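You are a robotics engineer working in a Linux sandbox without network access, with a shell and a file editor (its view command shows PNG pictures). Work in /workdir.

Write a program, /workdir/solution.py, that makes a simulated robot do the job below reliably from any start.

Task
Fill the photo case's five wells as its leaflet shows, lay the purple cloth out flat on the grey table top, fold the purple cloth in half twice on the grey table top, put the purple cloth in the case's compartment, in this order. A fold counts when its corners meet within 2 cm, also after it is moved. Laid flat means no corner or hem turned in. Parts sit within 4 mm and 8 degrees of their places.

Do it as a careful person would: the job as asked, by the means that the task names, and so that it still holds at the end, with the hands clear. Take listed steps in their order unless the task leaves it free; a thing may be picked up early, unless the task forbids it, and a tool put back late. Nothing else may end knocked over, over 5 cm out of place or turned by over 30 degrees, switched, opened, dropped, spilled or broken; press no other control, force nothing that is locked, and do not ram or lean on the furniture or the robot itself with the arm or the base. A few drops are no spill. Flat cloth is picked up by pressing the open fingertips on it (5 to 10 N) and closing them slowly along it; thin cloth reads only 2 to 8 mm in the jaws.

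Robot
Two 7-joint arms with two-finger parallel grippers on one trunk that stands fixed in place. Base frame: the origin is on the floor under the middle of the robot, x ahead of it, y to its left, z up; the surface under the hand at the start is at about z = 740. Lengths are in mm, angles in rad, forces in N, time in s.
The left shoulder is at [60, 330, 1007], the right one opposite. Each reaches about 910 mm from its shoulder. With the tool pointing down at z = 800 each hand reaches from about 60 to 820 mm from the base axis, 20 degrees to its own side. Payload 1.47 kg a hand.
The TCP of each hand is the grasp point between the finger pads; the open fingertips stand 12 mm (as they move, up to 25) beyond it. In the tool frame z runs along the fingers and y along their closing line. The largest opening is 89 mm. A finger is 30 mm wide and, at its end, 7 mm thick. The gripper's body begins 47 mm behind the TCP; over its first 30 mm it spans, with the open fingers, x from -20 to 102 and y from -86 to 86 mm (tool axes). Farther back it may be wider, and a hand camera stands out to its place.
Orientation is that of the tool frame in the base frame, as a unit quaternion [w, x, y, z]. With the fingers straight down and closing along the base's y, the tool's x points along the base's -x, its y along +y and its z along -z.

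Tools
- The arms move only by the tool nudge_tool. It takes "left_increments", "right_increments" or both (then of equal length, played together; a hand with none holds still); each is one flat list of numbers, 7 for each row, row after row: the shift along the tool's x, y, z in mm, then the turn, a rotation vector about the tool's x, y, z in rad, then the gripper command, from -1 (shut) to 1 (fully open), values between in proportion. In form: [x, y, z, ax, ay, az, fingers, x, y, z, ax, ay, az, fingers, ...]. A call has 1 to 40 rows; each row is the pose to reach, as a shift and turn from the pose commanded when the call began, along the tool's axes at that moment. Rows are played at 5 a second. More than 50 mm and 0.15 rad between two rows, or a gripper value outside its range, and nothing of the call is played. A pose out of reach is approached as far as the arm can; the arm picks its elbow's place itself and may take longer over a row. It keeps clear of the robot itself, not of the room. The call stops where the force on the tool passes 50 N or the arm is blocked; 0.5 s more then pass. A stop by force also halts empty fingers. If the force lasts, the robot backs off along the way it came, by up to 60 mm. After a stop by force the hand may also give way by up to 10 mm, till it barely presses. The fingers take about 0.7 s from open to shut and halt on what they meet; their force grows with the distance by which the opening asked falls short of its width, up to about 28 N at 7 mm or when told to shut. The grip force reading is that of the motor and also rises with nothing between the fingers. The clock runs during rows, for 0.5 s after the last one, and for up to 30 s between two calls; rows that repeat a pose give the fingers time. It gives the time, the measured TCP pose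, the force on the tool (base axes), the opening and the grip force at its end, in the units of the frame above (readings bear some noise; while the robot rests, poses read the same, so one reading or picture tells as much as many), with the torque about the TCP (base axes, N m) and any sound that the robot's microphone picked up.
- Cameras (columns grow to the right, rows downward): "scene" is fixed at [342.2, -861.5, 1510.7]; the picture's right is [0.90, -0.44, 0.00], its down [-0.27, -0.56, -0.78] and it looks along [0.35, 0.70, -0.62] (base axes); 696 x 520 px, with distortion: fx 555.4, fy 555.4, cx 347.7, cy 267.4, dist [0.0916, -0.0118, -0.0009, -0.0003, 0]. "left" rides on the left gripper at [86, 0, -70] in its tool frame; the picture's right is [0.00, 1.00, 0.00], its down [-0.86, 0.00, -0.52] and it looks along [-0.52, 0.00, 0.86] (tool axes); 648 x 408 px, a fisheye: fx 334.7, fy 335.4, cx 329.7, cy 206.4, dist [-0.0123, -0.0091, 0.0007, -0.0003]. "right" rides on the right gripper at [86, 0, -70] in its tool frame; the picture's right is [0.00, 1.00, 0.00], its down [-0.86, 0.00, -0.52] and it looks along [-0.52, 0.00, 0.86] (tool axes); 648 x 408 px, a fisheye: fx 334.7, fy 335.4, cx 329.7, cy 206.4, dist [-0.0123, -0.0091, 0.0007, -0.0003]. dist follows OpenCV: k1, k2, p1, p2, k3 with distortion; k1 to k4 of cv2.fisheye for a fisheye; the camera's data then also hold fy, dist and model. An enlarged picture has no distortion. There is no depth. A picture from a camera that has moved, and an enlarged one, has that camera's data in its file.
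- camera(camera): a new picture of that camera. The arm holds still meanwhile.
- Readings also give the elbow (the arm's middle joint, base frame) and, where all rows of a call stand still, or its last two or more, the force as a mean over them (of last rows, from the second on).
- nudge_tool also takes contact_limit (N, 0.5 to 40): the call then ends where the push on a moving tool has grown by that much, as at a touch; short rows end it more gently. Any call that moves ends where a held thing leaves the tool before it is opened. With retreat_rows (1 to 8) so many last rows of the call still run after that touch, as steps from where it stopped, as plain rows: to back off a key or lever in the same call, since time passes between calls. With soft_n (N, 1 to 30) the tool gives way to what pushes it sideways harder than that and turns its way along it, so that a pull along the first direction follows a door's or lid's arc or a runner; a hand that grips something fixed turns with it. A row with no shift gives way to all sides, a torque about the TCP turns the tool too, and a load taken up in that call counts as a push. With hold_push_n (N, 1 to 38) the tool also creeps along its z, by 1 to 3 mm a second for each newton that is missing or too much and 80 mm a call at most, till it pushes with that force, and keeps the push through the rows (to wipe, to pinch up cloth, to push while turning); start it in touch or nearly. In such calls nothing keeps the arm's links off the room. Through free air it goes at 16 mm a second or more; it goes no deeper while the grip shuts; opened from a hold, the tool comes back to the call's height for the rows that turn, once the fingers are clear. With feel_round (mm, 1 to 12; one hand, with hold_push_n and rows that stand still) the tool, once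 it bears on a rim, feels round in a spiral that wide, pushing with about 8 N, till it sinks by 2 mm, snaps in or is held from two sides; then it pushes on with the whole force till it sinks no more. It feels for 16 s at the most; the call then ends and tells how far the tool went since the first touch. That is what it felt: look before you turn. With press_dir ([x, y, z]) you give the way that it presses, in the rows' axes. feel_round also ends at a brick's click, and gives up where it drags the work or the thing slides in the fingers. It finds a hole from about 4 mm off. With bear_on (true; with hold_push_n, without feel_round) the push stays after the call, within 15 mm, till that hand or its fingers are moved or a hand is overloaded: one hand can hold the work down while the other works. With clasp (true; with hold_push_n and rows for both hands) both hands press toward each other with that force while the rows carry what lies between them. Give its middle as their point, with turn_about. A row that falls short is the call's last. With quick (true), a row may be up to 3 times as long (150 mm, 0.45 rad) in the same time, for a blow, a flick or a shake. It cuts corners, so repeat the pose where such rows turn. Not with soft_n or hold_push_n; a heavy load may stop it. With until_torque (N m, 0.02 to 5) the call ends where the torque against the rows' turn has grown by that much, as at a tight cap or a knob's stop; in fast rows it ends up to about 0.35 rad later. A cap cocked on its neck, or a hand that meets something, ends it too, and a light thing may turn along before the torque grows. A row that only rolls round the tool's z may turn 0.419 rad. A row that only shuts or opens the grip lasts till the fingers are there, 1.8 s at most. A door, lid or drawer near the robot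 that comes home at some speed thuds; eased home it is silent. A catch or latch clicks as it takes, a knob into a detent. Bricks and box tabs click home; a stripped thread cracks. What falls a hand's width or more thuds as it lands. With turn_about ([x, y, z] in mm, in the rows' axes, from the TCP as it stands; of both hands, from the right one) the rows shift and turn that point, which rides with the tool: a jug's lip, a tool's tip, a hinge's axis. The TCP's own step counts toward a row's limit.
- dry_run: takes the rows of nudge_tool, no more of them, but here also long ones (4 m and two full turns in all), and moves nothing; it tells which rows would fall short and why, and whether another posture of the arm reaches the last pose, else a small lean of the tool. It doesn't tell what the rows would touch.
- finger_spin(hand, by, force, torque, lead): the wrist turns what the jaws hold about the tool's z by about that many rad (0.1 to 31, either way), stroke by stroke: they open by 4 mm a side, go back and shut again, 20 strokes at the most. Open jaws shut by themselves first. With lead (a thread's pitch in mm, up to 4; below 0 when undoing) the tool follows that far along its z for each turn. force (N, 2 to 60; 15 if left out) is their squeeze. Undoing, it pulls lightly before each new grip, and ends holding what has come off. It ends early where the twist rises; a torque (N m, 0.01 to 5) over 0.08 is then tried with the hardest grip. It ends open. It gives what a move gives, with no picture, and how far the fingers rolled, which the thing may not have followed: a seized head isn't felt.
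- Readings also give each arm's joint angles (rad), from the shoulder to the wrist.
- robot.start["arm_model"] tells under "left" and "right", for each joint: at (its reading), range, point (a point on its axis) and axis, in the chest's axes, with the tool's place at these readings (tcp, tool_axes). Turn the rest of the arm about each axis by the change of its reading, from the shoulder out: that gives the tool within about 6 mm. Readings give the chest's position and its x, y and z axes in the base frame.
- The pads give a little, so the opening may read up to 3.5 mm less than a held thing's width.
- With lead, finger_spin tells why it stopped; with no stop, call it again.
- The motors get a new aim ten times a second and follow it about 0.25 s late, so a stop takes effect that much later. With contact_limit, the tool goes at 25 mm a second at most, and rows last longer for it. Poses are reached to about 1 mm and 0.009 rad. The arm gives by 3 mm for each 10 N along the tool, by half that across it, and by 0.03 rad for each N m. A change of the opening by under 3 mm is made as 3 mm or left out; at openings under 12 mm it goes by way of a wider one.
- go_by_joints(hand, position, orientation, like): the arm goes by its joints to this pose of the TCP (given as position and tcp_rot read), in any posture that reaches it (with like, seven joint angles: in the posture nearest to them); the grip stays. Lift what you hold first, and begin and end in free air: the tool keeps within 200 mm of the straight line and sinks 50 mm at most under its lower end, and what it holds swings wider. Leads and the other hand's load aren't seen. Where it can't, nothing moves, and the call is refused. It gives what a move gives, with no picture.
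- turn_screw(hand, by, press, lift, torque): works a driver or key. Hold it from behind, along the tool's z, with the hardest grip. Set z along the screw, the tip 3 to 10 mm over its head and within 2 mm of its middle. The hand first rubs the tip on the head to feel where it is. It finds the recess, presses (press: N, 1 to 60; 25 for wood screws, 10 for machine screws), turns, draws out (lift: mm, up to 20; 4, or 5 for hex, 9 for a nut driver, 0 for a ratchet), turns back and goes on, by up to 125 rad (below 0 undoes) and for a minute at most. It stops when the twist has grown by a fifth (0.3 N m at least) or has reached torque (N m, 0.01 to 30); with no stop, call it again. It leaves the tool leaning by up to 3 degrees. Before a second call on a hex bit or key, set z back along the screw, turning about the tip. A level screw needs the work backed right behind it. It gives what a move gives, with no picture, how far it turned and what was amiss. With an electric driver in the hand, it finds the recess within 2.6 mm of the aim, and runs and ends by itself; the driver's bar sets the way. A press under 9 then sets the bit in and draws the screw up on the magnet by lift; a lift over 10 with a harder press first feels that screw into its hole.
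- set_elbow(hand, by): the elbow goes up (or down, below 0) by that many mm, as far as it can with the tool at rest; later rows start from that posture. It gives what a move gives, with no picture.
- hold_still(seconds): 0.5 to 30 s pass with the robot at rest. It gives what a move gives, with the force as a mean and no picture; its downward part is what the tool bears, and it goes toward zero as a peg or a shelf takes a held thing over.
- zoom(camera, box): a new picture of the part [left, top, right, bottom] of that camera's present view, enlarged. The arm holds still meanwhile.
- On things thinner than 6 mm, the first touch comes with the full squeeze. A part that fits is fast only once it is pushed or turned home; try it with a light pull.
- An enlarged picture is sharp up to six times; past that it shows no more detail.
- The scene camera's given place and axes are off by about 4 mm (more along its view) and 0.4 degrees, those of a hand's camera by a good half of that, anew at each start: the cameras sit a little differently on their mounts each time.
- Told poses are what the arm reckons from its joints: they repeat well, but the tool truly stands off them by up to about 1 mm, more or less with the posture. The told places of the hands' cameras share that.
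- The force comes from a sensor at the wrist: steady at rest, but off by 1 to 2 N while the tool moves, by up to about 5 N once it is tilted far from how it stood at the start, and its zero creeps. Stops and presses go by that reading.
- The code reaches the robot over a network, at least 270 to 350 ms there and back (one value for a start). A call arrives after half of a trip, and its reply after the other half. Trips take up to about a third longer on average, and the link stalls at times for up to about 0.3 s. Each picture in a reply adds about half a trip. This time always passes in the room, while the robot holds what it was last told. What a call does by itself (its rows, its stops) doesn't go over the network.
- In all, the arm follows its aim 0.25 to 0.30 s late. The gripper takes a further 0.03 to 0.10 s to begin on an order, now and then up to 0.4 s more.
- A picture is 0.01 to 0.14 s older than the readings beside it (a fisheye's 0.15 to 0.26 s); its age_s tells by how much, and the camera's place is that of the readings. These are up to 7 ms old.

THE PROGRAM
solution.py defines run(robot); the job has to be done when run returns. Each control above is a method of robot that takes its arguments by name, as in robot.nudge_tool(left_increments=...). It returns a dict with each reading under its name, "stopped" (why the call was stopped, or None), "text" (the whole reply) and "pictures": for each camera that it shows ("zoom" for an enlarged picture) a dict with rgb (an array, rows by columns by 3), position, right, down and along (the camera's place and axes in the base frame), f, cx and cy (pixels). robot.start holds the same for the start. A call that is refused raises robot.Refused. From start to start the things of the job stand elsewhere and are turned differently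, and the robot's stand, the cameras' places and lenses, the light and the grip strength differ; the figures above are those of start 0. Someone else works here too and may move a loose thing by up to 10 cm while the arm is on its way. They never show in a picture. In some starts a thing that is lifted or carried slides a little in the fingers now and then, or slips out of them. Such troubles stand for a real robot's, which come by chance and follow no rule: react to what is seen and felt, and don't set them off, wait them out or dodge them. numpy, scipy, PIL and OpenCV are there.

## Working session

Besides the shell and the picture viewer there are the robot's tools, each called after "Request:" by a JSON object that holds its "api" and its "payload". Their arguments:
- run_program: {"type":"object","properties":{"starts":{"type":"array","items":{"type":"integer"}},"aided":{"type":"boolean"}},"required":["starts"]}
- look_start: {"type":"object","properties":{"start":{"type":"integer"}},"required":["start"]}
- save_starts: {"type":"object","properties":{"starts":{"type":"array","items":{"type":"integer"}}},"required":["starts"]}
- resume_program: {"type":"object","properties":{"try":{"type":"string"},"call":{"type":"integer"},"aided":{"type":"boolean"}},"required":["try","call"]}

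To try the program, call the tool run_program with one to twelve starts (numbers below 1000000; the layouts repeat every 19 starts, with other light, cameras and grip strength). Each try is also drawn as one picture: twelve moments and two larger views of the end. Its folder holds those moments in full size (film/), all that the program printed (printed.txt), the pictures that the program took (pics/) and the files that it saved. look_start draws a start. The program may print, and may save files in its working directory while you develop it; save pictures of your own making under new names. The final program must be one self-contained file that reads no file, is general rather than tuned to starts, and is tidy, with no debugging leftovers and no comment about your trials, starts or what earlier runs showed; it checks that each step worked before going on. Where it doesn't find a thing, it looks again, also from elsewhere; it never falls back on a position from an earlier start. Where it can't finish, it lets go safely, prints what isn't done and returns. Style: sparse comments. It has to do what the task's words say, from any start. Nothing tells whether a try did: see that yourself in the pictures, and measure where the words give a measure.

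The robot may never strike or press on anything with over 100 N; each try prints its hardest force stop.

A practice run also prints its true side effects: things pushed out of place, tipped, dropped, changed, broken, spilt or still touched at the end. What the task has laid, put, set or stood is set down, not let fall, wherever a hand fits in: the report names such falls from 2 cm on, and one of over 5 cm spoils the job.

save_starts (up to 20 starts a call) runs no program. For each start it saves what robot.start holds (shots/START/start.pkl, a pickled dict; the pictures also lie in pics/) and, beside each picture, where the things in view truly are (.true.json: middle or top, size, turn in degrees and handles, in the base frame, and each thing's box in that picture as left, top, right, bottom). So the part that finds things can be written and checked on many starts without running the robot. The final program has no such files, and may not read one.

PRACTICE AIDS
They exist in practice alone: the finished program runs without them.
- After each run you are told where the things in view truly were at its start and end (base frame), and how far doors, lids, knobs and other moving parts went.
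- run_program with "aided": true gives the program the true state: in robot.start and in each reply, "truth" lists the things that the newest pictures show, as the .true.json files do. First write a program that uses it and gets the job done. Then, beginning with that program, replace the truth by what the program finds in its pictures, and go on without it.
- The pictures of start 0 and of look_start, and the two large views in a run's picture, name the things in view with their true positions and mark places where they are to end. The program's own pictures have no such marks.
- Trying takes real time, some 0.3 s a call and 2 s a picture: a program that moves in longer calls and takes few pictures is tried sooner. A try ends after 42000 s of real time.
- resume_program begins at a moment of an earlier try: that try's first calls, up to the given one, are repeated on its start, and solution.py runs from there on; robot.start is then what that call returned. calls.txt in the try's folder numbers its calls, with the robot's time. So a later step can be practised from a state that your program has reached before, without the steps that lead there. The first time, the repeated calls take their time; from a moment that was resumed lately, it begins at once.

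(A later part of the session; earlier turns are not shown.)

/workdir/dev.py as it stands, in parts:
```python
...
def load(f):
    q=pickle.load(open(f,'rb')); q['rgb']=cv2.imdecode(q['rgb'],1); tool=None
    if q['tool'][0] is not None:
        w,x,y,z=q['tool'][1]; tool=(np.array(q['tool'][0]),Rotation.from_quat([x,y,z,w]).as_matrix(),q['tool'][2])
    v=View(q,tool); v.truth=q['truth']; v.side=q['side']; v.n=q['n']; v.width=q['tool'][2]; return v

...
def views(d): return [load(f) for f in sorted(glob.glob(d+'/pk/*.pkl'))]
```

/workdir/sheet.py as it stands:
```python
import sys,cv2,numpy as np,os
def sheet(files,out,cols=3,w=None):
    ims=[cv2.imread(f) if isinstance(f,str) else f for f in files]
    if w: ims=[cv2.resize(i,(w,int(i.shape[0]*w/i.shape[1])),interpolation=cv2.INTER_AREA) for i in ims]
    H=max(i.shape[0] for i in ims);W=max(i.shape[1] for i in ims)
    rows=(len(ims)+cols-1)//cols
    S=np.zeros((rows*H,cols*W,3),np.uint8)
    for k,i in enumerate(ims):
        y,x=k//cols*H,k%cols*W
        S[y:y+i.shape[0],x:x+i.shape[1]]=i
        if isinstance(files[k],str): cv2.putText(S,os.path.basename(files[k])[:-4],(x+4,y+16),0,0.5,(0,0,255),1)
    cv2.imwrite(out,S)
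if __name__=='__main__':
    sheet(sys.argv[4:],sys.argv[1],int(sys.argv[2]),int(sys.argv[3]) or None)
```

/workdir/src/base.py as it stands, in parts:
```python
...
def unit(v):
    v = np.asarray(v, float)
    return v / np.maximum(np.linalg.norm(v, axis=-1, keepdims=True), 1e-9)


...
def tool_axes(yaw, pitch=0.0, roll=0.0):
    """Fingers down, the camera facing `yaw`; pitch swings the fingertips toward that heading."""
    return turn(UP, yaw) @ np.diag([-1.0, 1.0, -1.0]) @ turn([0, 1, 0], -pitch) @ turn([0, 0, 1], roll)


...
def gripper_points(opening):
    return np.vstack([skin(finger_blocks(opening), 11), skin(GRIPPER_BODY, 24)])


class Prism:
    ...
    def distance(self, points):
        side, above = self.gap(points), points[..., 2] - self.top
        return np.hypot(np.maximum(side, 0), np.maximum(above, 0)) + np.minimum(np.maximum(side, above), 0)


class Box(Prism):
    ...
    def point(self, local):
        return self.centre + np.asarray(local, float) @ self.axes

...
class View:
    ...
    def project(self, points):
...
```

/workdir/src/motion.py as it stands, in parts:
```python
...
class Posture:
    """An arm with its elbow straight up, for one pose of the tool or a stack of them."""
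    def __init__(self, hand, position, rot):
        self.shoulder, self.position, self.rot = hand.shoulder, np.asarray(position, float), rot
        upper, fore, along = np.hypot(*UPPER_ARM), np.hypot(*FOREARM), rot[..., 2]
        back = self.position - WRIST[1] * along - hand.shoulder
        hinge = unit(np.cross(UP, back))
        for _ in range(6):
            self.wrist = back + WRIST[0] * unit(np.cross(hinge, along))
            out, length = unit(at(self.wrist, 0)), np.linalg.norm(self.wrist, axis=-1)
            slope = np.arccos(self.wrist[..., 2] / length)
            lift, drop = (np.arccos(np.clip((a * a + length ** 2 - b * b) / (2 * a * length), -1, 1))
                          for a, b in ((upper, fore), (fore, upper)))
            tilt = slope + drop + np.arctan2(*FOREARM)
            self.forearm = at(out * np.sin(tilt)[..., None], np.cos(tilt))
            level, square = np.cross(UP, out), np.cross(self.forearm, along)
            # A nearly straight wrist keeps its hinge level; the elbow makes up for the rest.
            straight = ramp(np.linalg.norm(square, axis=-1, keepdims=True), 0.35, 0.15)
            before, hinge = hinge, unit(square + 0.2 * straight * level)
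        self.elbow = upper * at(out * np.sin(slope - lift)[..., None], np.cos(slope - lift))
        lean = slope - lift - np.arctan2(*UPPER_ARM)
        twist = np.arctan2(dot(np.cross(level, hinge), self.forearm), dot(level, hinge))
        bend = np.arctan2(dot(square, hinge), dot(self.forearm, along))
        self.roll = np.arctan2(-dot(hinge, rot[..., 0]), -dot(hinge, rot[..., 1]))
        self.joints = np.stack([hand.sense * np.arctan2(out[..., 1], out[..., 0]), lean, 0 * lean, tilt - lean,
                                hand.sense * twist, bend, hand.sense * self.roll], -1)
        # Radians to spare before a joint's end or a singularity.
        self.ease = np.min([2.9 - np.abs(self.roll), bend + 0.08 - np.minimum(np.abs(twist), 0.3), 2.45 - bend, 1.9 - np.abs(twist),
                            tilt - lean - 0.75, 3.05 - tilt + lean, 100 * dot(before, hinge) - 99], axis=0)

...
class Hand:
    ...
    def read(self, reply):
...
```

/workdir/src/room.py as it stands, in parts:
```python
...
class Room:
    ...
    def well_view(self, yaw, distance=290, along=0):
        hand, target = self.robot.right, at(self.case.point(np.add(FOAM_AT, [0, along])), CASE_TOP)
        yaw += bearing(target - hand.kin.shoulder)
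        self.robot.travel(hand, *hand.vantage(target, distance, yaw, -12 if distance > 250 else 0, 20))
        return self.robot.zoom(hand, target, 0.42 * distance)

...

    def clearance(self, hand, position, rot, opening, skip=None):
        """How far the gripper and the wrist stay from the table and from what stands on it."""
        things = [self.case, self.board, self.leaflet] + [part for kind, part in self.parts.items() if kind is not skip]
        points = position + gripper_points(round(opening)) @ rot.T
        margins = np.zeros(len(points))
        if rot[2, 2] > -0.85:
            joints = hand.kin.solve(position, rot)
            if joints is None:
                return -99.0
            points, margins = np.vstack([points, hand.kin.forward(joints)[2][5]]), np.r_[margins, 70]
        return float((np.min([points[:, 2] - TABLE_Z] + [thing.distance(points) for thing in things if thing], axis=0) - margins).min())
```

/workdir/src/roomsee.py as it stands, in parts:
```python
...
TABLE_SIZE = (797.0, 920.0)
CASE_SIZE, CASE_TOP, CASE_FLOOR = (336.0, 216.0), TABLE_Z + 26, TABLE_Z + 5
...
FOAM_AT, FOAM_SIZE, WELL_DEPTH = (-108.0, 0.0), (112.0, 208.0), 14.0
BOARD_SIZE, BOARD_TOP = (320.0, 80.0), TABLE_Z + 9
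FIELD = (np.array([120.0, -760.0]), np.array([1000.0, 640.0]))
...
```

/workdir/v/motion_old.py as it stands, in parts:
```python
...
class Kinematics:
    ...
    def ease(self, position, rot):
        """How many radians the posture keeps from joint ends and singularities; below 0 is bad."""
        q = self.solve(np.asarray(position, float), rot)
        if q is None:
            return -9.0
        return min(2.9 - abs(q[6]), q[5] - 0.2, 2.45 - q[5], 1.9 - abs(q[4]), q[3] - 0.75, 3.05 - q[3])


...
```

```bash
cd /workdir && python - <<'E'
exec(open('dev.py').read())
s=pickle.load(open('shots/0/start.pkl','rb')); h=Hand('left',s)
for z in (765,785,870,1100):
  for r in (160,200,240,300): P=Posture(h,h.shoulder+[r,0,z-1007],tool_axes(180)); print(z,r,P.joints.round(2),P.ease.round(2))
print(s['arm_model']['right']['range'])
E
```

```text
765 160 [-0.   -0.81 -0.    3.34 -0.    0.61 -0.  ] -0.29
765 200 [-0.   -0.47 -0.    3.19 -0.    0.42 -0.  ] -0.14
765 240 [-0.   -0.28 -0.    3.06 -0.    0.37 -0.  ] -0.01
765 300 [-0.   -0.08 -0.    2.86 -0.    0.37 -0.  ] 0.19
785 160 [-0.   -1.   -0.    3.33 -0.    0.82 -0.  ] -0.28
785 200 [-0.   -0.62 -0.    3.19 -0.    0.58 -0.  ] -0.14
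785 240 [-0.   -0.4  -0.    3.05 -0.    0.49 -0.  ] -0.0
785 300 [-0.   -0.16 -0.    2.85 -0.    0.45 -0.  ] 0.2
870 160 [-0.   -1.29 -0.    3.15 -0.    1.28 -0.  ] -0.1
870 200 [-0.   -0.97 -0.    3.05 -0.    1.06 -0.  ] -0.0
870 240 [-0.   -0.73 -0.    2.95 -0.    0.92 -0.  ] 0.1
870 300 [-0.   -0.44 -0.    2.77 -0.    0.82 -0.  ] 0.28
1100 160 [-0.   -1.07 -0.    2.42 -0.    1.8  -0.  ] 0.63
1100 200 [-0.   -0.94 -0.    2.37 -0.    1.71 -0.  ] 0.68
1100 240 [-0.   -0.8  -0.    2.31 -0.    1.63 -0.  ] 0.74
1100 300 [-0.   -0.59 -0.    2.2  -0.    1.54 -0.  ] 0.85
[[-3.05433, 3.05433], [-2.02458, 2.05949], [-3.05433, 3.05433], [-0.05236, 3.15905], [-3.05433, 3.05433], [-1.65806, 3.10669], [-3.05433, 3.05433]]
```

```bash
cd /workdir && python - <<'E'
s=open('src/motion.py').read()
i=s.index("            level, square = np.cross"); j=s.index("        self.elbow = upper")
s=s[:i]+"            before, hinge = hinge, unit(np.cross(self.forearm, along))\n"+s[j:]
s=s.replace("        lean = slope - lift","        level, lean = np.cross(UP, out), slope - lift")
s=s.replace("bend = np.arctan2(dot(square, hinge), dot(self.forearm, along))","bend = np.arccos(np.clip(dot(self.forearm, along), -1, 1))")
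s=s.replace("bend + 0.08 - np.minimum(np.abs(twist), 0.3)","bend - 0.2").replace("3.05 - tilt + lean","3.12 - tilt + lean")
open('src/motion.py','w').write(s)

s=open('src/room.py').read()
s=s.replace('hand.kin.shoulder','hand.shoulder')
i=s.index("    def clearance(")
s=s[:i]+'''    def furniture(self):
        return [thing for thing in (self.case, self.board, self.leaflet) if thing]

    def obstacles(self):
        case = self.case
        walls = [Box(case.point(middle), case.yaw, *size, CASE_TOP) for middle, size in CASE_BLOCKS]
        neighbour = Box(self.table.centre - [0, TABLE_SIZE[1] + 10], 0, *TABLE_SIZE, TABLE_Z + 70)
        trunk = Box([0, 0], 0, 320, 560, TABLE_Z + 330)
        return walls + self.furniture()[1:] + [neighbour, trunk]

    def clearance(self, hand, position, rot, opening, skip=None):
        """How far the gripper and the wrist stay from what stands on the table, and from its top but for the fingertips."""
        things = self.obstacles() + [part for kind, part in self.parts.items() if kind is not skip]
        local = gripper_points(round(opening))
        points = np.vstack([position + local @ rot.T, hand.shoulder + Posture(hand, position, rot).wrist])
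        height = points[:, 2] - TABLE_Z + np.r_[np.where(local[:, 2] > -20, 12, 0), 0]
        gaps = np.min([height] + [thing.distance(points) for thing in things], axis=0)
        return float(min(gaps[:-1].min(), gaps[-1] - 75))
'''
open('src/room.py','w').write(s)
s=open('src/roomsee.py').read()
s=s.replace("BOARD_SIZE, BOARD_TOP","CASE_BLOCKS = [((-110, 0), (116, 216)), ((166, 0), (4, 216)), ((0, 106), (336, 4)), ((0, -106), (336, 4))]\nBOARD_SIZE, BOARD_TOP",1)
open('src/roomsee.py','w').write(s)
E
grep -h "!!" runs/007*/log.txt runs/017*/log.txt | sed 's/.*!!//' | sed 's/[0-9.]\+/N/g' | cut -c1-150 | sort | uniq -c | sort -rn | head -20; ls runs/023_start8/pics; python - <<'E'
import pickle
s=pickle.load(open('/workdir/shots/0/start.pkl','rb')); print(s.keys())
E
```

```text
     38  ["stopped in row N (right hand): the force on the tool changed by as much as was asked; the commanded pose now lies on the row's line, as far along a
     25  ['hardest press of base, trunk or arm so far: N N', 'stops so far: N']
     14  ["stopped in row N (left hand): the force on the tool changed by as much as was asked; the commanded pose now lies on the row's line, as far along as
      9  ['right hand out of reach, approached as far as the arm can: row N (row N: joint N at its end (N is at the shoulder); short by N mm and N rad)']
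      5  ['stopped in row N (left hand): the held thing left the tool; the commanded pose is now the measured one']
      4  ['stopped in row N (right hand): the held thing left the tool; the commanded pose is now the measured one']
      3  ['the right forearm leant on something, up to N N', 'hardest press of base, trunk or arm so far: N N', 'stops so far: N', 'stopped in row N (right ha
      2  ['the right forearm leant on something, up to N N', 'hardest press of base, trunk or arm so far: N N', 'stops so far: N']
      2  ['hardest press of base, trunk or arm so far: N N', 'stops so far: N', "stopped in row N (right hand): the force on the tool changed by as much as wa
      1  ['right hand out of reach, approached as far as the arm can: row N (row N: the arm would meet the other arm; short by N mm and N rad)']
      1  ['left hand out of reach, approached as far as the arm can: row N (row N: the arm would meet the other arm; short by N mm and N rad)', 'right hand ou
060_zoom.json
060_zoom.png
065_zoom.json
065_zoom.png
066_zoom.json
066_zoom.png
068_left.json
068_left.png
069_scene.json
069_scene.png
072_zoom.json
072_zoom.png
076_zoom.json
076_zoom.png
dict_keys(['stopped', 'text', 't', 'left_position', 'left_tcp_rot', 'left_ft_force', 'left_moment', 'left_width', 'left_grasp_force', 'left_joint angles', 'left_elbow', 'right_position', 'right_tcp_rot', 'right_ft_force', 'right_moment', 'right_width', 'right_grasp_force', 'right_joint angles', 'right_elbow', 'chest position', 'chest axes', 'pictures', 'arm_model'])
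```

```bash
cd /workdir && python - <<'E'
exec(open('dev.py').read())
from sheet import sheet
a=[v for v in views('runs/025_start8') if v.n==8][0]; b=[v for v in views('runs/023_start8') if v.n==7][0]
ims=[]
for v in (a,b):
    im=v.rgb[:,:,::-1].copy()
    for x,z,c in ((190,740,(0,0,255)),(190,700,(0,255,255)),(125,860,(0,255,0)),(60,740,(255,0,0))):
        for y in range(-400,401,50): cv2.circle(im,tuple(v.project([x,y,z]).astype(int)),2,c,-1)
    ims.append(im)
sheet(ims,'v/a.png',2,800)
E
```

```text
(no output)
```

View /workdir/v/a.png

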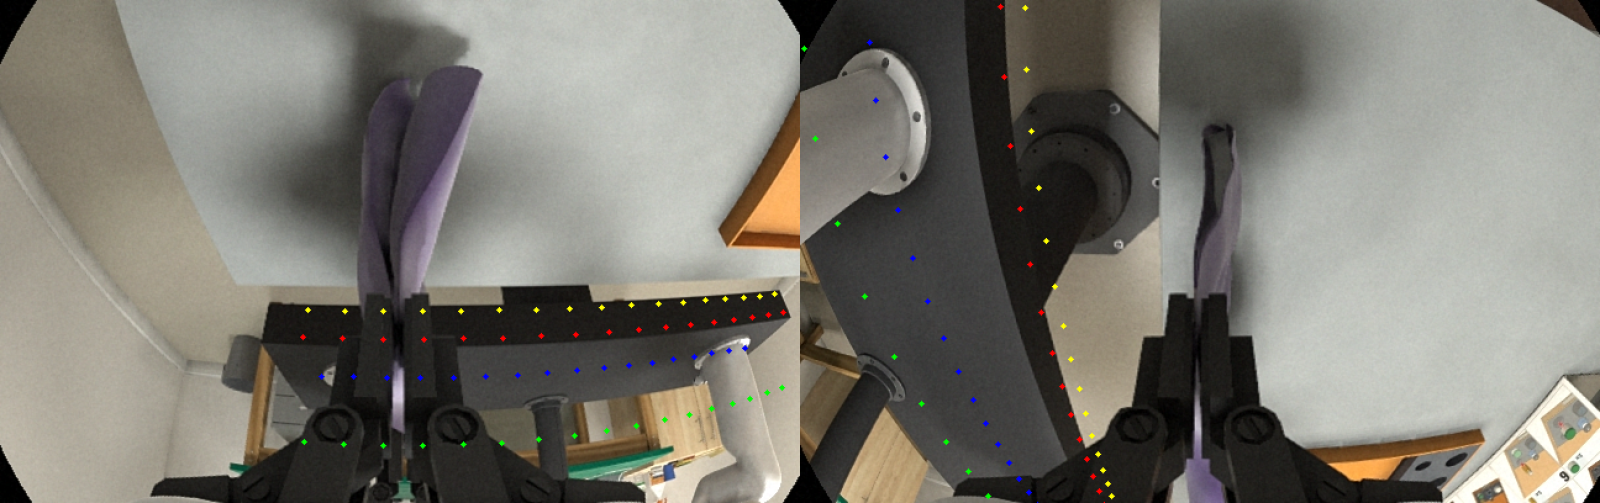

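```bash
cd /workdir; ls; wc -l src/*; cat src/ORDER
```

```text
brief.py
dev.py
exp.py
last.py
lay.py
lg.py
pics
pk.py
runs
sheet.py
shots
solution.py
src
start0
surveys.py
t1.py
t2.py
t3.py
t4.py
t5.py
t6.py
truth.py
v
    1 src/ORDER
  251 src/base.py
  221 src/cloth.py
   63 src/clothsee.py
  206 src/motion.py
  220 src/parts.py
  165 src/partsee.py
  117 src/room.py
  214 src/roomsee.py
 1458 total
base motion roomsee partsee room parts clothsee cloth
```

```bash
cd /workdir; cat src/base.py src/motion.py
```

```text
from contextlib import suppress
from functools import cache, cached_property
from itertools import product

import cv2
import numpy as np
from scipy import ndimage
from scipy.spatial import ConvexHull
from scipy.spatial.transform import Rotation

TABLE_Z = 740.0
UP = np.array([0.0, 0.0, 1.0])
MAX_OPENING = 89.0
CAMERA_IN_TOOL = np.array([86.0, 0.0, -70.0])
CAMERA_PITCH = 31.1
GRIPPER_BODY = np.array([[[-24, -52, -90], [24, 52, -47]], [[-58, -20, -123], [-24, 20, -85]],
                         [[-37, -52, -160], [37, 52, -90]], [[-45, -55, -270], [45, 55, -160]],
                         [[74, -14, -101], [110, 14, -68]]], float)


class GiveUp(Exception):
    """A step cannot be finished."""


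# ---------------------------------------------------------------- geometry

def norm(v):
    return float(np.linalg.norm(v))


def unit(v):
    v = np.asarray(v, float)
    return v / np.maximum(np.linalg.norm(v, axis=-1, keepdims=True), 1e-9)


def dot(a, b):
    return (a * b).sum(-1)


def ramp(value, zero, one):
    return np.clip((value - zero) / (one - zero), 0, 1)


def at(xy, z):
    xy = np.asarray(xy, float)[..., :2]
    return np.concatenate([xy, np.broadcast_to(z, xy.shape[:-1])[..., None]], -1)


def heading(degrees):
    a = np.radians(degrees)
    return np.stack([np.cos(a), np.sin(a)], -1)


def bearing(v):
    return float(np.degrees(np.arctan2(v[1], v[0])))


def wrap(degrees):
    return (degrees + 180.0) % 360.0 - 180.0


def left_of(v):
    return np.array([-v[1], v[0]])


def turn(axis, degrees):
    return Rotation.from_rotvec(unit(axis) * np.radians(degrees)).as_matrix()


def angle_between(a, b):
    return float(np.degrees(np.arccos(np.clip(unit(a) @ unit(b), -1, 1))))


def lattice(low, high, step):
    """Points of a grid, x along its columns."""
    return np.dstack(np.meshgrid(np.arange(low[0], high[0], step), np.arange(low[1], high[1], step))).astype(float)


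def tool_axes(yaw, pitch=0.0, roll=0.0):
    """Fingers down, the camera facing `yaw`; pitch swings the fingertips toward that heading."""
    return turn(UP, yaw) @ np.diag([-1.0, 1.0, -1.0]) @ turn([0, 1, 0], -pitch) @ turn([0, 0, 1], roll)


def tip_length(opening):
    """How far the fingertips stand beyond the TCP; the linkage pushes them out as it shuts."""
    return np.sqrt(55.0 ** 2 - (opening / 2 - 8) ** 2) - 29.5


def finger_blocks(opening):
    """Pads and links as (low corner, high corner) in the tool's axes."""
    blocks = np.array([[[-15.5, 0, -41], [15.5, 7, 0]], [[-8, 7, -41], [8, 14, -12]],
                       [[-15, 0, -65], [15, 21, -41]], [[-8, 15, -100], [8, 50, -60]]]) + [0, opening / 2, tip_length(opening)]
    return [*blocks, *np.sort(blocks * [1, -1, 1], axis=1)]


def skin(blocks, step):
    """Points over the faces of blocks."""
    points = []
    for low, high in blocks:
        grid = np.stack(np.meshgrid(*[np.linspace(a, b, int(np.ceil((b - a) / step)) + 1) for a, b in zip(low, high)]), -1)
        points.append(grid[((grid == low) | (grid == high)).any(-1)])
    return np.vstack(points)


@cache
def gripper_points(opening):
    return np.vstack([skin(finger_blocks(opening), 11), skin(GRIPPER_BODY, 24)])


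class Prism:
    """The convex hull of some points on the table, up to a height."""

    def __init__(self, points, top):
        self.sides, self.top = ConvexHull(points).equations, top

    def gap(self, points):
        return (np.asarray(points, float)[..., :2] @ self.sides[:, :2].T + self.sides[:, 2]).max(-1)

    def distance(self, points):
        side, above = self.gap(points), points[..., 2] - self.top
        return np.hypot(np.maximum(side, 0), np.maximum(above, 0)) + np.minimum(np.maximum(side, above), 0)


class Box(Prism):
    """An upright box standing on the table; `yaw` is the heading of its length."""

    def __init__(self, centre, yaw, length, width, top=TABLE_Z):
        self.centre, self.yaw, self.top = np.array(centre[:2], float), yaw, top
        self.half = np.array([length, width]) / 2
        self.axes = np.array([heading(yaw), heading(yaw + 90)])

    def point(self, local):
        return self.centre + np.asarray(local, float) @ self.axes

    def local(self, points):
        return (np.asarray(points, float)[..., :2] - self.centre) @ self.axes.T

    def corners(self):
        return self.point(self.half * [[1, 1], [-1, 1], [-1, -1], [1, -1]])

    def outline(self, per_side=16):
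        corners, steps = self.corners(), np.arange(per_side)[:, None, None] / per_side
        return (corners + steps * (np.roll(corners, -1, 0) - corners)).reshape(-1, 2)

    def gap(self, points):
        """Distance from the footprint, negative inside it."""
        over = np.abs(self.local(points)) - self.half
        return np.linalg.norm(np.maximum(over, 0), axis=-1) + np.minimum(over.max(-1), 0)


# ---------------------------------------------------------------- cameras

class View:
    """A picture with its camera model."""

    def __init__(self, picture, tool=None, mount=None, cast=(0, 0, 0)):
        self.rgb = np.ascontiguousarray(picture["rgb"], np.uint8)
        self.size = np.array(self.rgb.shape[1::-1])
        self.cast = cast
        self.told_origin = np.array(picture["position"], float)
        axes = np.array([picture["right"], picture["down"], picture["along"]], float).T
        u, _, vt = np.linalg.svd(axes)
        self.told_axes = u @ vt
        self.focal = np.array([picture["f"], picture.get("fy", picture["f"])], float)
        self.centre = np.array([picture["cx"], picture["cy"]], float)
        self.model = picture.get("model")
        self.dist = np.array(picture.get("dist", np.zeros(5)), float)
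        self.tool = tool
        self.remount(mount)

    def remount(self, mount):
        self.origin, self.axes = self.told_origin, self.told_axes
        if mount is not None and self.tool is not None:
            tool_rot = self.tool[1]
            self.origin = self.told_origin + tool_rot @ mount[:3]
            self.axes = Rotation.from_rotvec(tool_rot @ mount[3:] / 1000).as_matrix() @ self.told_axes

    @cached_property
    def raw_tone(self):
        red, green, blue = cv2.split(np.log((cv2.GaussianBlur(self.rgb.astype(np.float32), (0, 0), 0.8) + 8) / 160))
        tone = cv2.merge([red - green, green - blue, (red + green + blue) / 3])
        for block in [*finger_blocks(self.tool[2]), GRIPPER_BODY[0]] if self.tool else []:
            points = self.tool[0] + skin([block + [[-1], [1]]], 15) @ self.tool[1].T
            hull = cv2.convexHull(np.int32(np.clip(self.project(points), -9999, 9999)))
            cv2.fillConvexPoly(tone, hull, (np.nan,) * 3)
        return tone

    def tone_at(self, pixels):
        """Logs of red over green, green over blue and brightness; NaN outside the picture and on the gripper."""
        flat = np.asarray(pixels, np.float32).reshape(-1, 2)
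        rows = np.zeros((len(flat) // 1024 + 1, 1024, 2), np.float32)
        rows.reshape(-1, 2)[:len(flat)] = np.clip(flat, -9, 9999)
        tone = cv2.remap(self.raw_tone, rows, None, cv2.INTER_LINEAR, borderValue=(np.nan,) * 3)
        return tone.reshape(-1, 3)[:len(flat)].reshape(np.shape(pixels)[:-1] + (3,)) - np.float32(self.cast)

    def tone(self, points):
        return self.tone_at(self.project(points))

    def _spread(self, theta):
        k, t2 = self.dist, theta * theta
        return 1 + t2 * (k[0] + t2 * (k[1] + t2 * (k[2] + t2 * k[3])))

    def _distort(self, xy):
        k1, k2, p1, p2, k3 = self.dist
        x, y = xy[..., 0], xy[..., 1]
        r2 = np.minimum(x * x + y * y, 1.5)
        gain = 1 + r2 * (k1 + r2 * (k2 + r2 * k3))
        return np.stack([x * gain + 2 * p1 * x * y + p2 * (r2 + 2 * x * x),
                         y * gain + p1 * (r2 + 2 * y * y) + 2 * p2 * x * y], -1)

    def project(self, points):
        local = (np.asarray(points, float) - self.origin) @ self.axes
        if self.model == "fisheye":
            radius = np.maximum(np.hypot(local[..., 0], local[..., 1]), 1e-9)
            theta = np.minimum(np.arctan2(radius, local[..., 2]), 1.6)
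            xy = local[..., :2] * (theta * self._spread(theta) / radius)[..., None]
        else:
            xy = local[..., :2] / np.maximum(local[..., 2:], 1e-3)
            if self.model is not None:
                xy = self._distort(xy)
        return xy * self.focal + self.centre

    def rays(self, pixels):
        seen = (np.asarray(pixels, float) - self.centre) / self.focal
        if self.model == "fisheye":
            radius = np.maximum(np.linalg.norm(seen, axis=-1, keepdims=True), 1e-9)
            theta = radius
            for _ in range(8):
                theta = radius / self._spread(theta)
            local = np.concatenate([seen / radius * np.sin(theta), np.cos(theta)], -1)
        else:
            xy = seen
            if self.model is not None:
                for _ in range(8):
                    xy = xy + seen - self._distort(xy)
            local = np.concatenate([xy, np.ones_like(xy[..., :1])], -1)
        world = local @ self.axes.T
        return world / np.linalg.norm(world, axis=-1, keepdims=True)

    def on_plane(self, pixels, z):
        ray = self.rays(pixels)
        return self.origin + ray * (z - self.origin[2]) / np.minimum(ray[..., 2:], -1e-3)


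def largest_blob(mask):
    labels, count = ndimage.label(mask)
    return labels == 1 + np.argmax(np.bincount(labels.ravel())[1:]) if count else mask > 0


def disc(radius):
    return cv2.getStructuringElement(cv2.MORPH_ELLIPSE, (2 * radius + 1, 2 * radius + 1))


# ---------------------------------------------------------------- motion

UPPER_ARM, FOREARM, WRIST = (52.5, 293.0), (77.5, 342.5), (76.0, 246.0)
TOOL_BALLS = np.array([[0, 0, 5, 18], [0, 35, -55, 30], [0, -35, -55, 30], [0, 25, -120, 42], [0, -25, -120, 42], [-35, 0, -104, 22],
                       [92, 0, -85, 24], [55, 0, -95, 22], [0, 0, -180, 55], [0, 0, -240, 55]], float)


class Posture:
    """An arm with its elbow straight up, for one pose of the tool or a stack of them."""

    def __init__(self, hand, position, rot):
        self.shoulder, self.position, self.rot = hand.shoulder, np.asarray(position, float), rot
        upper, fore, along = np.hypot(*UPPER_ARM), np.hypot(*FOREARM), rot[..., 2]
        back = self.position - WRIST[1] * along - hand.shoulder
        hinge = unit(np.cross(UP, back))
        for _ in range(6):
            self.wrist = back + WRIST[0] * unit(np.cross(hinge, along))
            out, length = unit(at(self.wrist, 0)), np.linalg.norm(self.wrist, axis=-1)
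            slope = np.arccos(self.wrist[..., 2] / length)
            lift, drop = (np.arccos(np.clip((a * a + length ** 2 - b * b) / (2 * a * length), -1, 1))
                          for a, b in ((upper, fore), (fore, upper)))
            tilt = slope + drop + np.arctan2(*FOREARM)
            self.forearm = at(out * np.sin(tilt)[..., None], np.cos(tilt))
            before, hinge = hinge, unit(np.cross(self.forearm, along))
        self.elbow = upper * at(out * np.sin(slope - lift)[..., None], np.cos(slope - lift))
        level, lean = np.cross(UP, out), slope - lift - np.arctan2(*UPPER_ARM)
        twist = np.arctan2(dot(np.cross(level, hinge), self.forearm), dot(level, hinge))
        bend = np.arccos(np.clip(dot(self.forearm, along), -1, 1))
        self.roll = np.arctan2(-dot(hinge, rot[..., 0]), -dot(hinge, rot[..., 1]))
        self.joints = np.stack([hand.sense * np.arctan2(out[..., 1], out[..., 0]), lean, 0 * lean, tilt - lean,
                                hand.sense * twist, bend, hand.sense * self.roll], -1)
        # Radians to spare before a joint's end or a singularity.
        self.ease = np.min([2.9 - np.abs(self.roll), bend - 0.2, 2.45 - bend, 1.9 - np.abs(twist),
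                            tilt - lean - 0.75, 3.12 - tilt + lean, 100 * dot(before, hinge) - 99], axis=0)

    @cached_property
    def balls(self):
        """Rows of centre and radius that cover the arm: the gripper first, the upper arm last."""
        arm = [(self.wrist - reach * self.forearm, 60) for reach in range(0, 301, 60)]
        arm += [(self.elbow * share, 75) for share in (1, 0.66, 0.33, 0)]
        return np.vstack([np.c_[self.position + TOOL_BALLS[:, :3] @ self.rot.T, TOOL_BALLS[:, 3]],
                          [np.r_[self.shoulder + centre, radius] for centre, radius in arm]])


def ball_gap(first, second):
    return float((np.linalg.norm(first[:, None, :3] - second[:, :3], axis=2) - first[:, 3:] - second[:, 3]).min())


class Hand:
    def __init__(self, side, start):
        self.side = side
        model = start["arm_model"][side]
        self.shoulder, self.sense = np.add(model["point"][0], start["chest position"]), np.sign(model["axis"][0][2])
        self.mount, self.cast = np.zeros(6), np.zeros(3)
        self.lens = start["pictures"][side]
        self.read(start)
        self.opening = self.width

    def read(self, reply):
        w, x, y, z = reply[self.side + "_tcp_rot"]
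        self.rot = Rotation.from_quat([x, y, z, w]).as_matrix()
        self.pos = np.array(reply[self.side + "_position"], float)
        self.force = np.array(reply[self.side + "_ft_force"], float)
        self.width = float(reply[self.side + "_width"])
        self.elbow = np.array(reply[self.side + "_elbow"], float) - self.shoulder
        self.joints = np.array(reply[self.side + "_joint angles"], float)
        self.roll = self.sense * self.joints[6]

    def reaches(self, position, rot, spare=0.0):
        return Posture(self, position, rot).ease > spare

    def viewpoint(self):
        """The camera as it stands now, for aiming; it holds no present picture."""
        axes = self.rot @ turn([0, 1, 0], -CAMERA_PITCH)
        return View(dict(self.lens, position=self.pos + self.rot @ CAMERA_IN_TOOL,
                         right=axes[:, 1], down=-axes[:, 0], along=axes[:, 2]))

    def view(self, picture):
        return View(picture, (self.pos, self.rot, self.width), self.mount, self.cast)

    def yaw(self):
        return bearing(self.rot[:, 1]) - 90

    def vantage(self, target, distance, yaw, pitch=0, off=22):
        """A pose near that yaw in which the camera sees the target, `off` degrees from the fingers' line."""
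        axis = at(left_of(self.shoulder - target), 0)
        for lean, swerve in sorted(product((0, 15, 30, 45), range(-180, 180, 20)), key=lambda way: 3 * way[0] + abs(way[1])):
            rot = turn(axis, lean) @ tool_axes(yaw + swerve, pitch)
            position = target - rot @ (CAMERA_IN_TOOL + distance * turn([0, 1, 0], -off)[:, 2])
            if self.reaches(position, rot):
                return position, rot
        raise GiveUp(f"the {self.side} hand cannot get a view of {np.round(target)}")

    def turn_between(self, roll_now, rot_from, position, rot_to):
        """Split a turn into a swing of the tool's z and the roll that stays off the wrist's stop."""
        axis = np.cross(rot_from[:, 2], rot_to[:, 2])
        swing = unit(axis) * np.arctan2(norm(axis), rot_from[:, 2] @ rot_to[:, 2])
        swung = Rotation.from_rotvec(swing).as_matrix() @ rot_from
        roll = np.arctan2(rot_to[:, 0] @ swung[:, 1], rot_to[:, 0] @ swung[:, 0])
        if abs(roll) > 0.15:
            roll += 2 * np.pi * np.round((Posture(self, position, rot_to).roll - roll_now - roll) / (2 * np.pi))
        return swing, roll, roll_now + roll


class Robot:
    """Moves and pictures in the base frame."""

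    def __init__(self, api):
        self.api = api
        self.left, self.right = Hand("left", api.start), Hand("right", api.start)
        self.stopped = None
        self.fell_short = False

    def other(self, hand):
        return self.left if hand is self.right else self.right

    def note(self, reply):
        self.left.read(reply)
        self.right.read(reply)
        self.stopped = reply["stopped"]
        self.fell_short = "out of reach" in reply["text"]

    def play(self, tracks, **options):
        """Play rows of (position, axes, opening) per hand; False if a call was cut short."""
        count = len(next(iter(tracks.values())))
        first = 0
        while first < count:
            rows, last = {hand: [] for hand in tracks}, first
            while last < min(count, first + 40):
                steps = {hand: np.r_[hand.rot.T @ (track[last][0] - hand.pos),
                                     Rotation.from_matrix(hand.rot.T @ track[last][1]).as_rotvec(),
                                     np.clip(2 * track[last][2] / MAX_OPENING - 1, -1, 1)]
                         for hand, track in tracks.items()}
                if max(norm(step[3:6]) for step in steps.values()) > 2.9:
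                    break
                for hand, step in steps.items():
                    rows[hand] += np.round(step, 5).tolist()
                    hand.opening = tracks[hand][last][2]
                last += 1
            self.note(self.api.nudge_tool(**{h.side + "_increments": r for h, r in rows.items()}, **options))
            if self.stopped or self.fell_short:
                return False
            first = last
        return True

    def follow(self, paths, speed=240.0, spin=0.72, settle=1, **options):
        """Move hands together through waypoints (position, axes, opening); None keeps a value."""
        tracks = {hand: [] for hand in paths}
        state = {hand: (hand.pos, hand.rot, hand.opening, hand.roll) for hand in paths}
        for index in range(len(next(iter(paths.values())))):
            legs, count = {}, 1
            for hand, path in paths.items():
                pos, rot, opening, wrist = state[hand]
                goal = [old if new is None else new for old, new in zip(state[hand], path[index])]
                shift = np.asarray(goal[0], float) - pos
                swing, roll, wrist = hand.turn_between(wrist, rot, pos + shift, goal[1])
                legs[hand] = (pos, shift, rot, swing, roll, opening, goal[2] - opening)
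                state[hand] = (pos + shift, goal[1], goal[2], wrist)
                count = max(count, int(np.ceil(5 * max(norm(shift) / speed, np.hypot(norm(swing), roll) / spin))))
            for hand, (pos, shift, rot, swing, roll, opening, spread) in legs.items():
                for s in np.arange(1, count + 1) / count:
                    axes = Rotation.from_rotvec(swing * s).as_matrix() @ rot @ turn(UP, np.degrees(roll * s))
                    tracks[hand].append((pos + shift * s, axes, opening + spread * s))
        for track in tracks.values():
            track += track[-1:] * settle
        return self.play(tracks, **options)

    def move(self, hand, position=None, rot=None, opening=None, **options):
        return self.follow({hand: [(position, rot, opening)]}, **options)

    def travel(self, hand, position, rot, opening=None, floor=TABLE_Z + 130):
        """Go there by way of a height at which the hand clears what is on the table."""
        path = [(at(hand.pos, floor), None, None)] if hand.pos[2] < floor - 1 else []
        if position[2] < floor:
            path.append((at(position, floor), rot, opening))
        return self.follow({hand: path + [(position, rot, opening)]})

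    def untangle(self, hand):
        """In free air, bring an elbow that has drifted round back to the top."""
        upright = Posture(hand, hand.pos, hand.rot)
        if norm(hand.elbow - upright.elbow) > 110 or abs(hand.joints[2]) > 1.3:
            x, y, z, w = Rotation.from_matrix(hand.rot).as_quat()
            with suppress(self.api.Refused):
                self.note(self.api.go_by_joints(hand=hand.side, position=hand.pos.tolist(),
                                                orientation=[w, x, y, z], like=upright.joints.tolist()))

    def grip(self, hands, opening, rows=1, settle=1, **options):
        tracks = {hand: [(hand.pos, hand.rot, hand.opening + (opening - hand.opening) * min(1, i / rows))
                         for i in range(1, rows + settle + 1)] for hand in hands}
        return self.play(tracks, **options)

    def look(self, hand=None):
        name = hand.side if hand else "scene"
        picture = self.api.camera(camera=name)["pictures"][name]
        return hand.view(picture) if hand else View(picture)

    def zoom(self, hand, centre, radius):
        """An enlarged picture of the ball of that radius round `centre`."""
        aim = hand.viewpoint()
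        pixels, size = aim.project(centre + radius * heading(np.arange(0, 360, 45)) @ aim.axes[:, :2].T), aim.size
        low = np.clip(pixels.min(0), 0, size - 40)
        box = np.r_[low, np.clip(pixels.max(0), low + 39, size - 1)]
        picture = self.api.zoom(camera=hand.side, box=np.round(box).tolist())["pictures"]["zoom"]
        return hand.view(picture)
```

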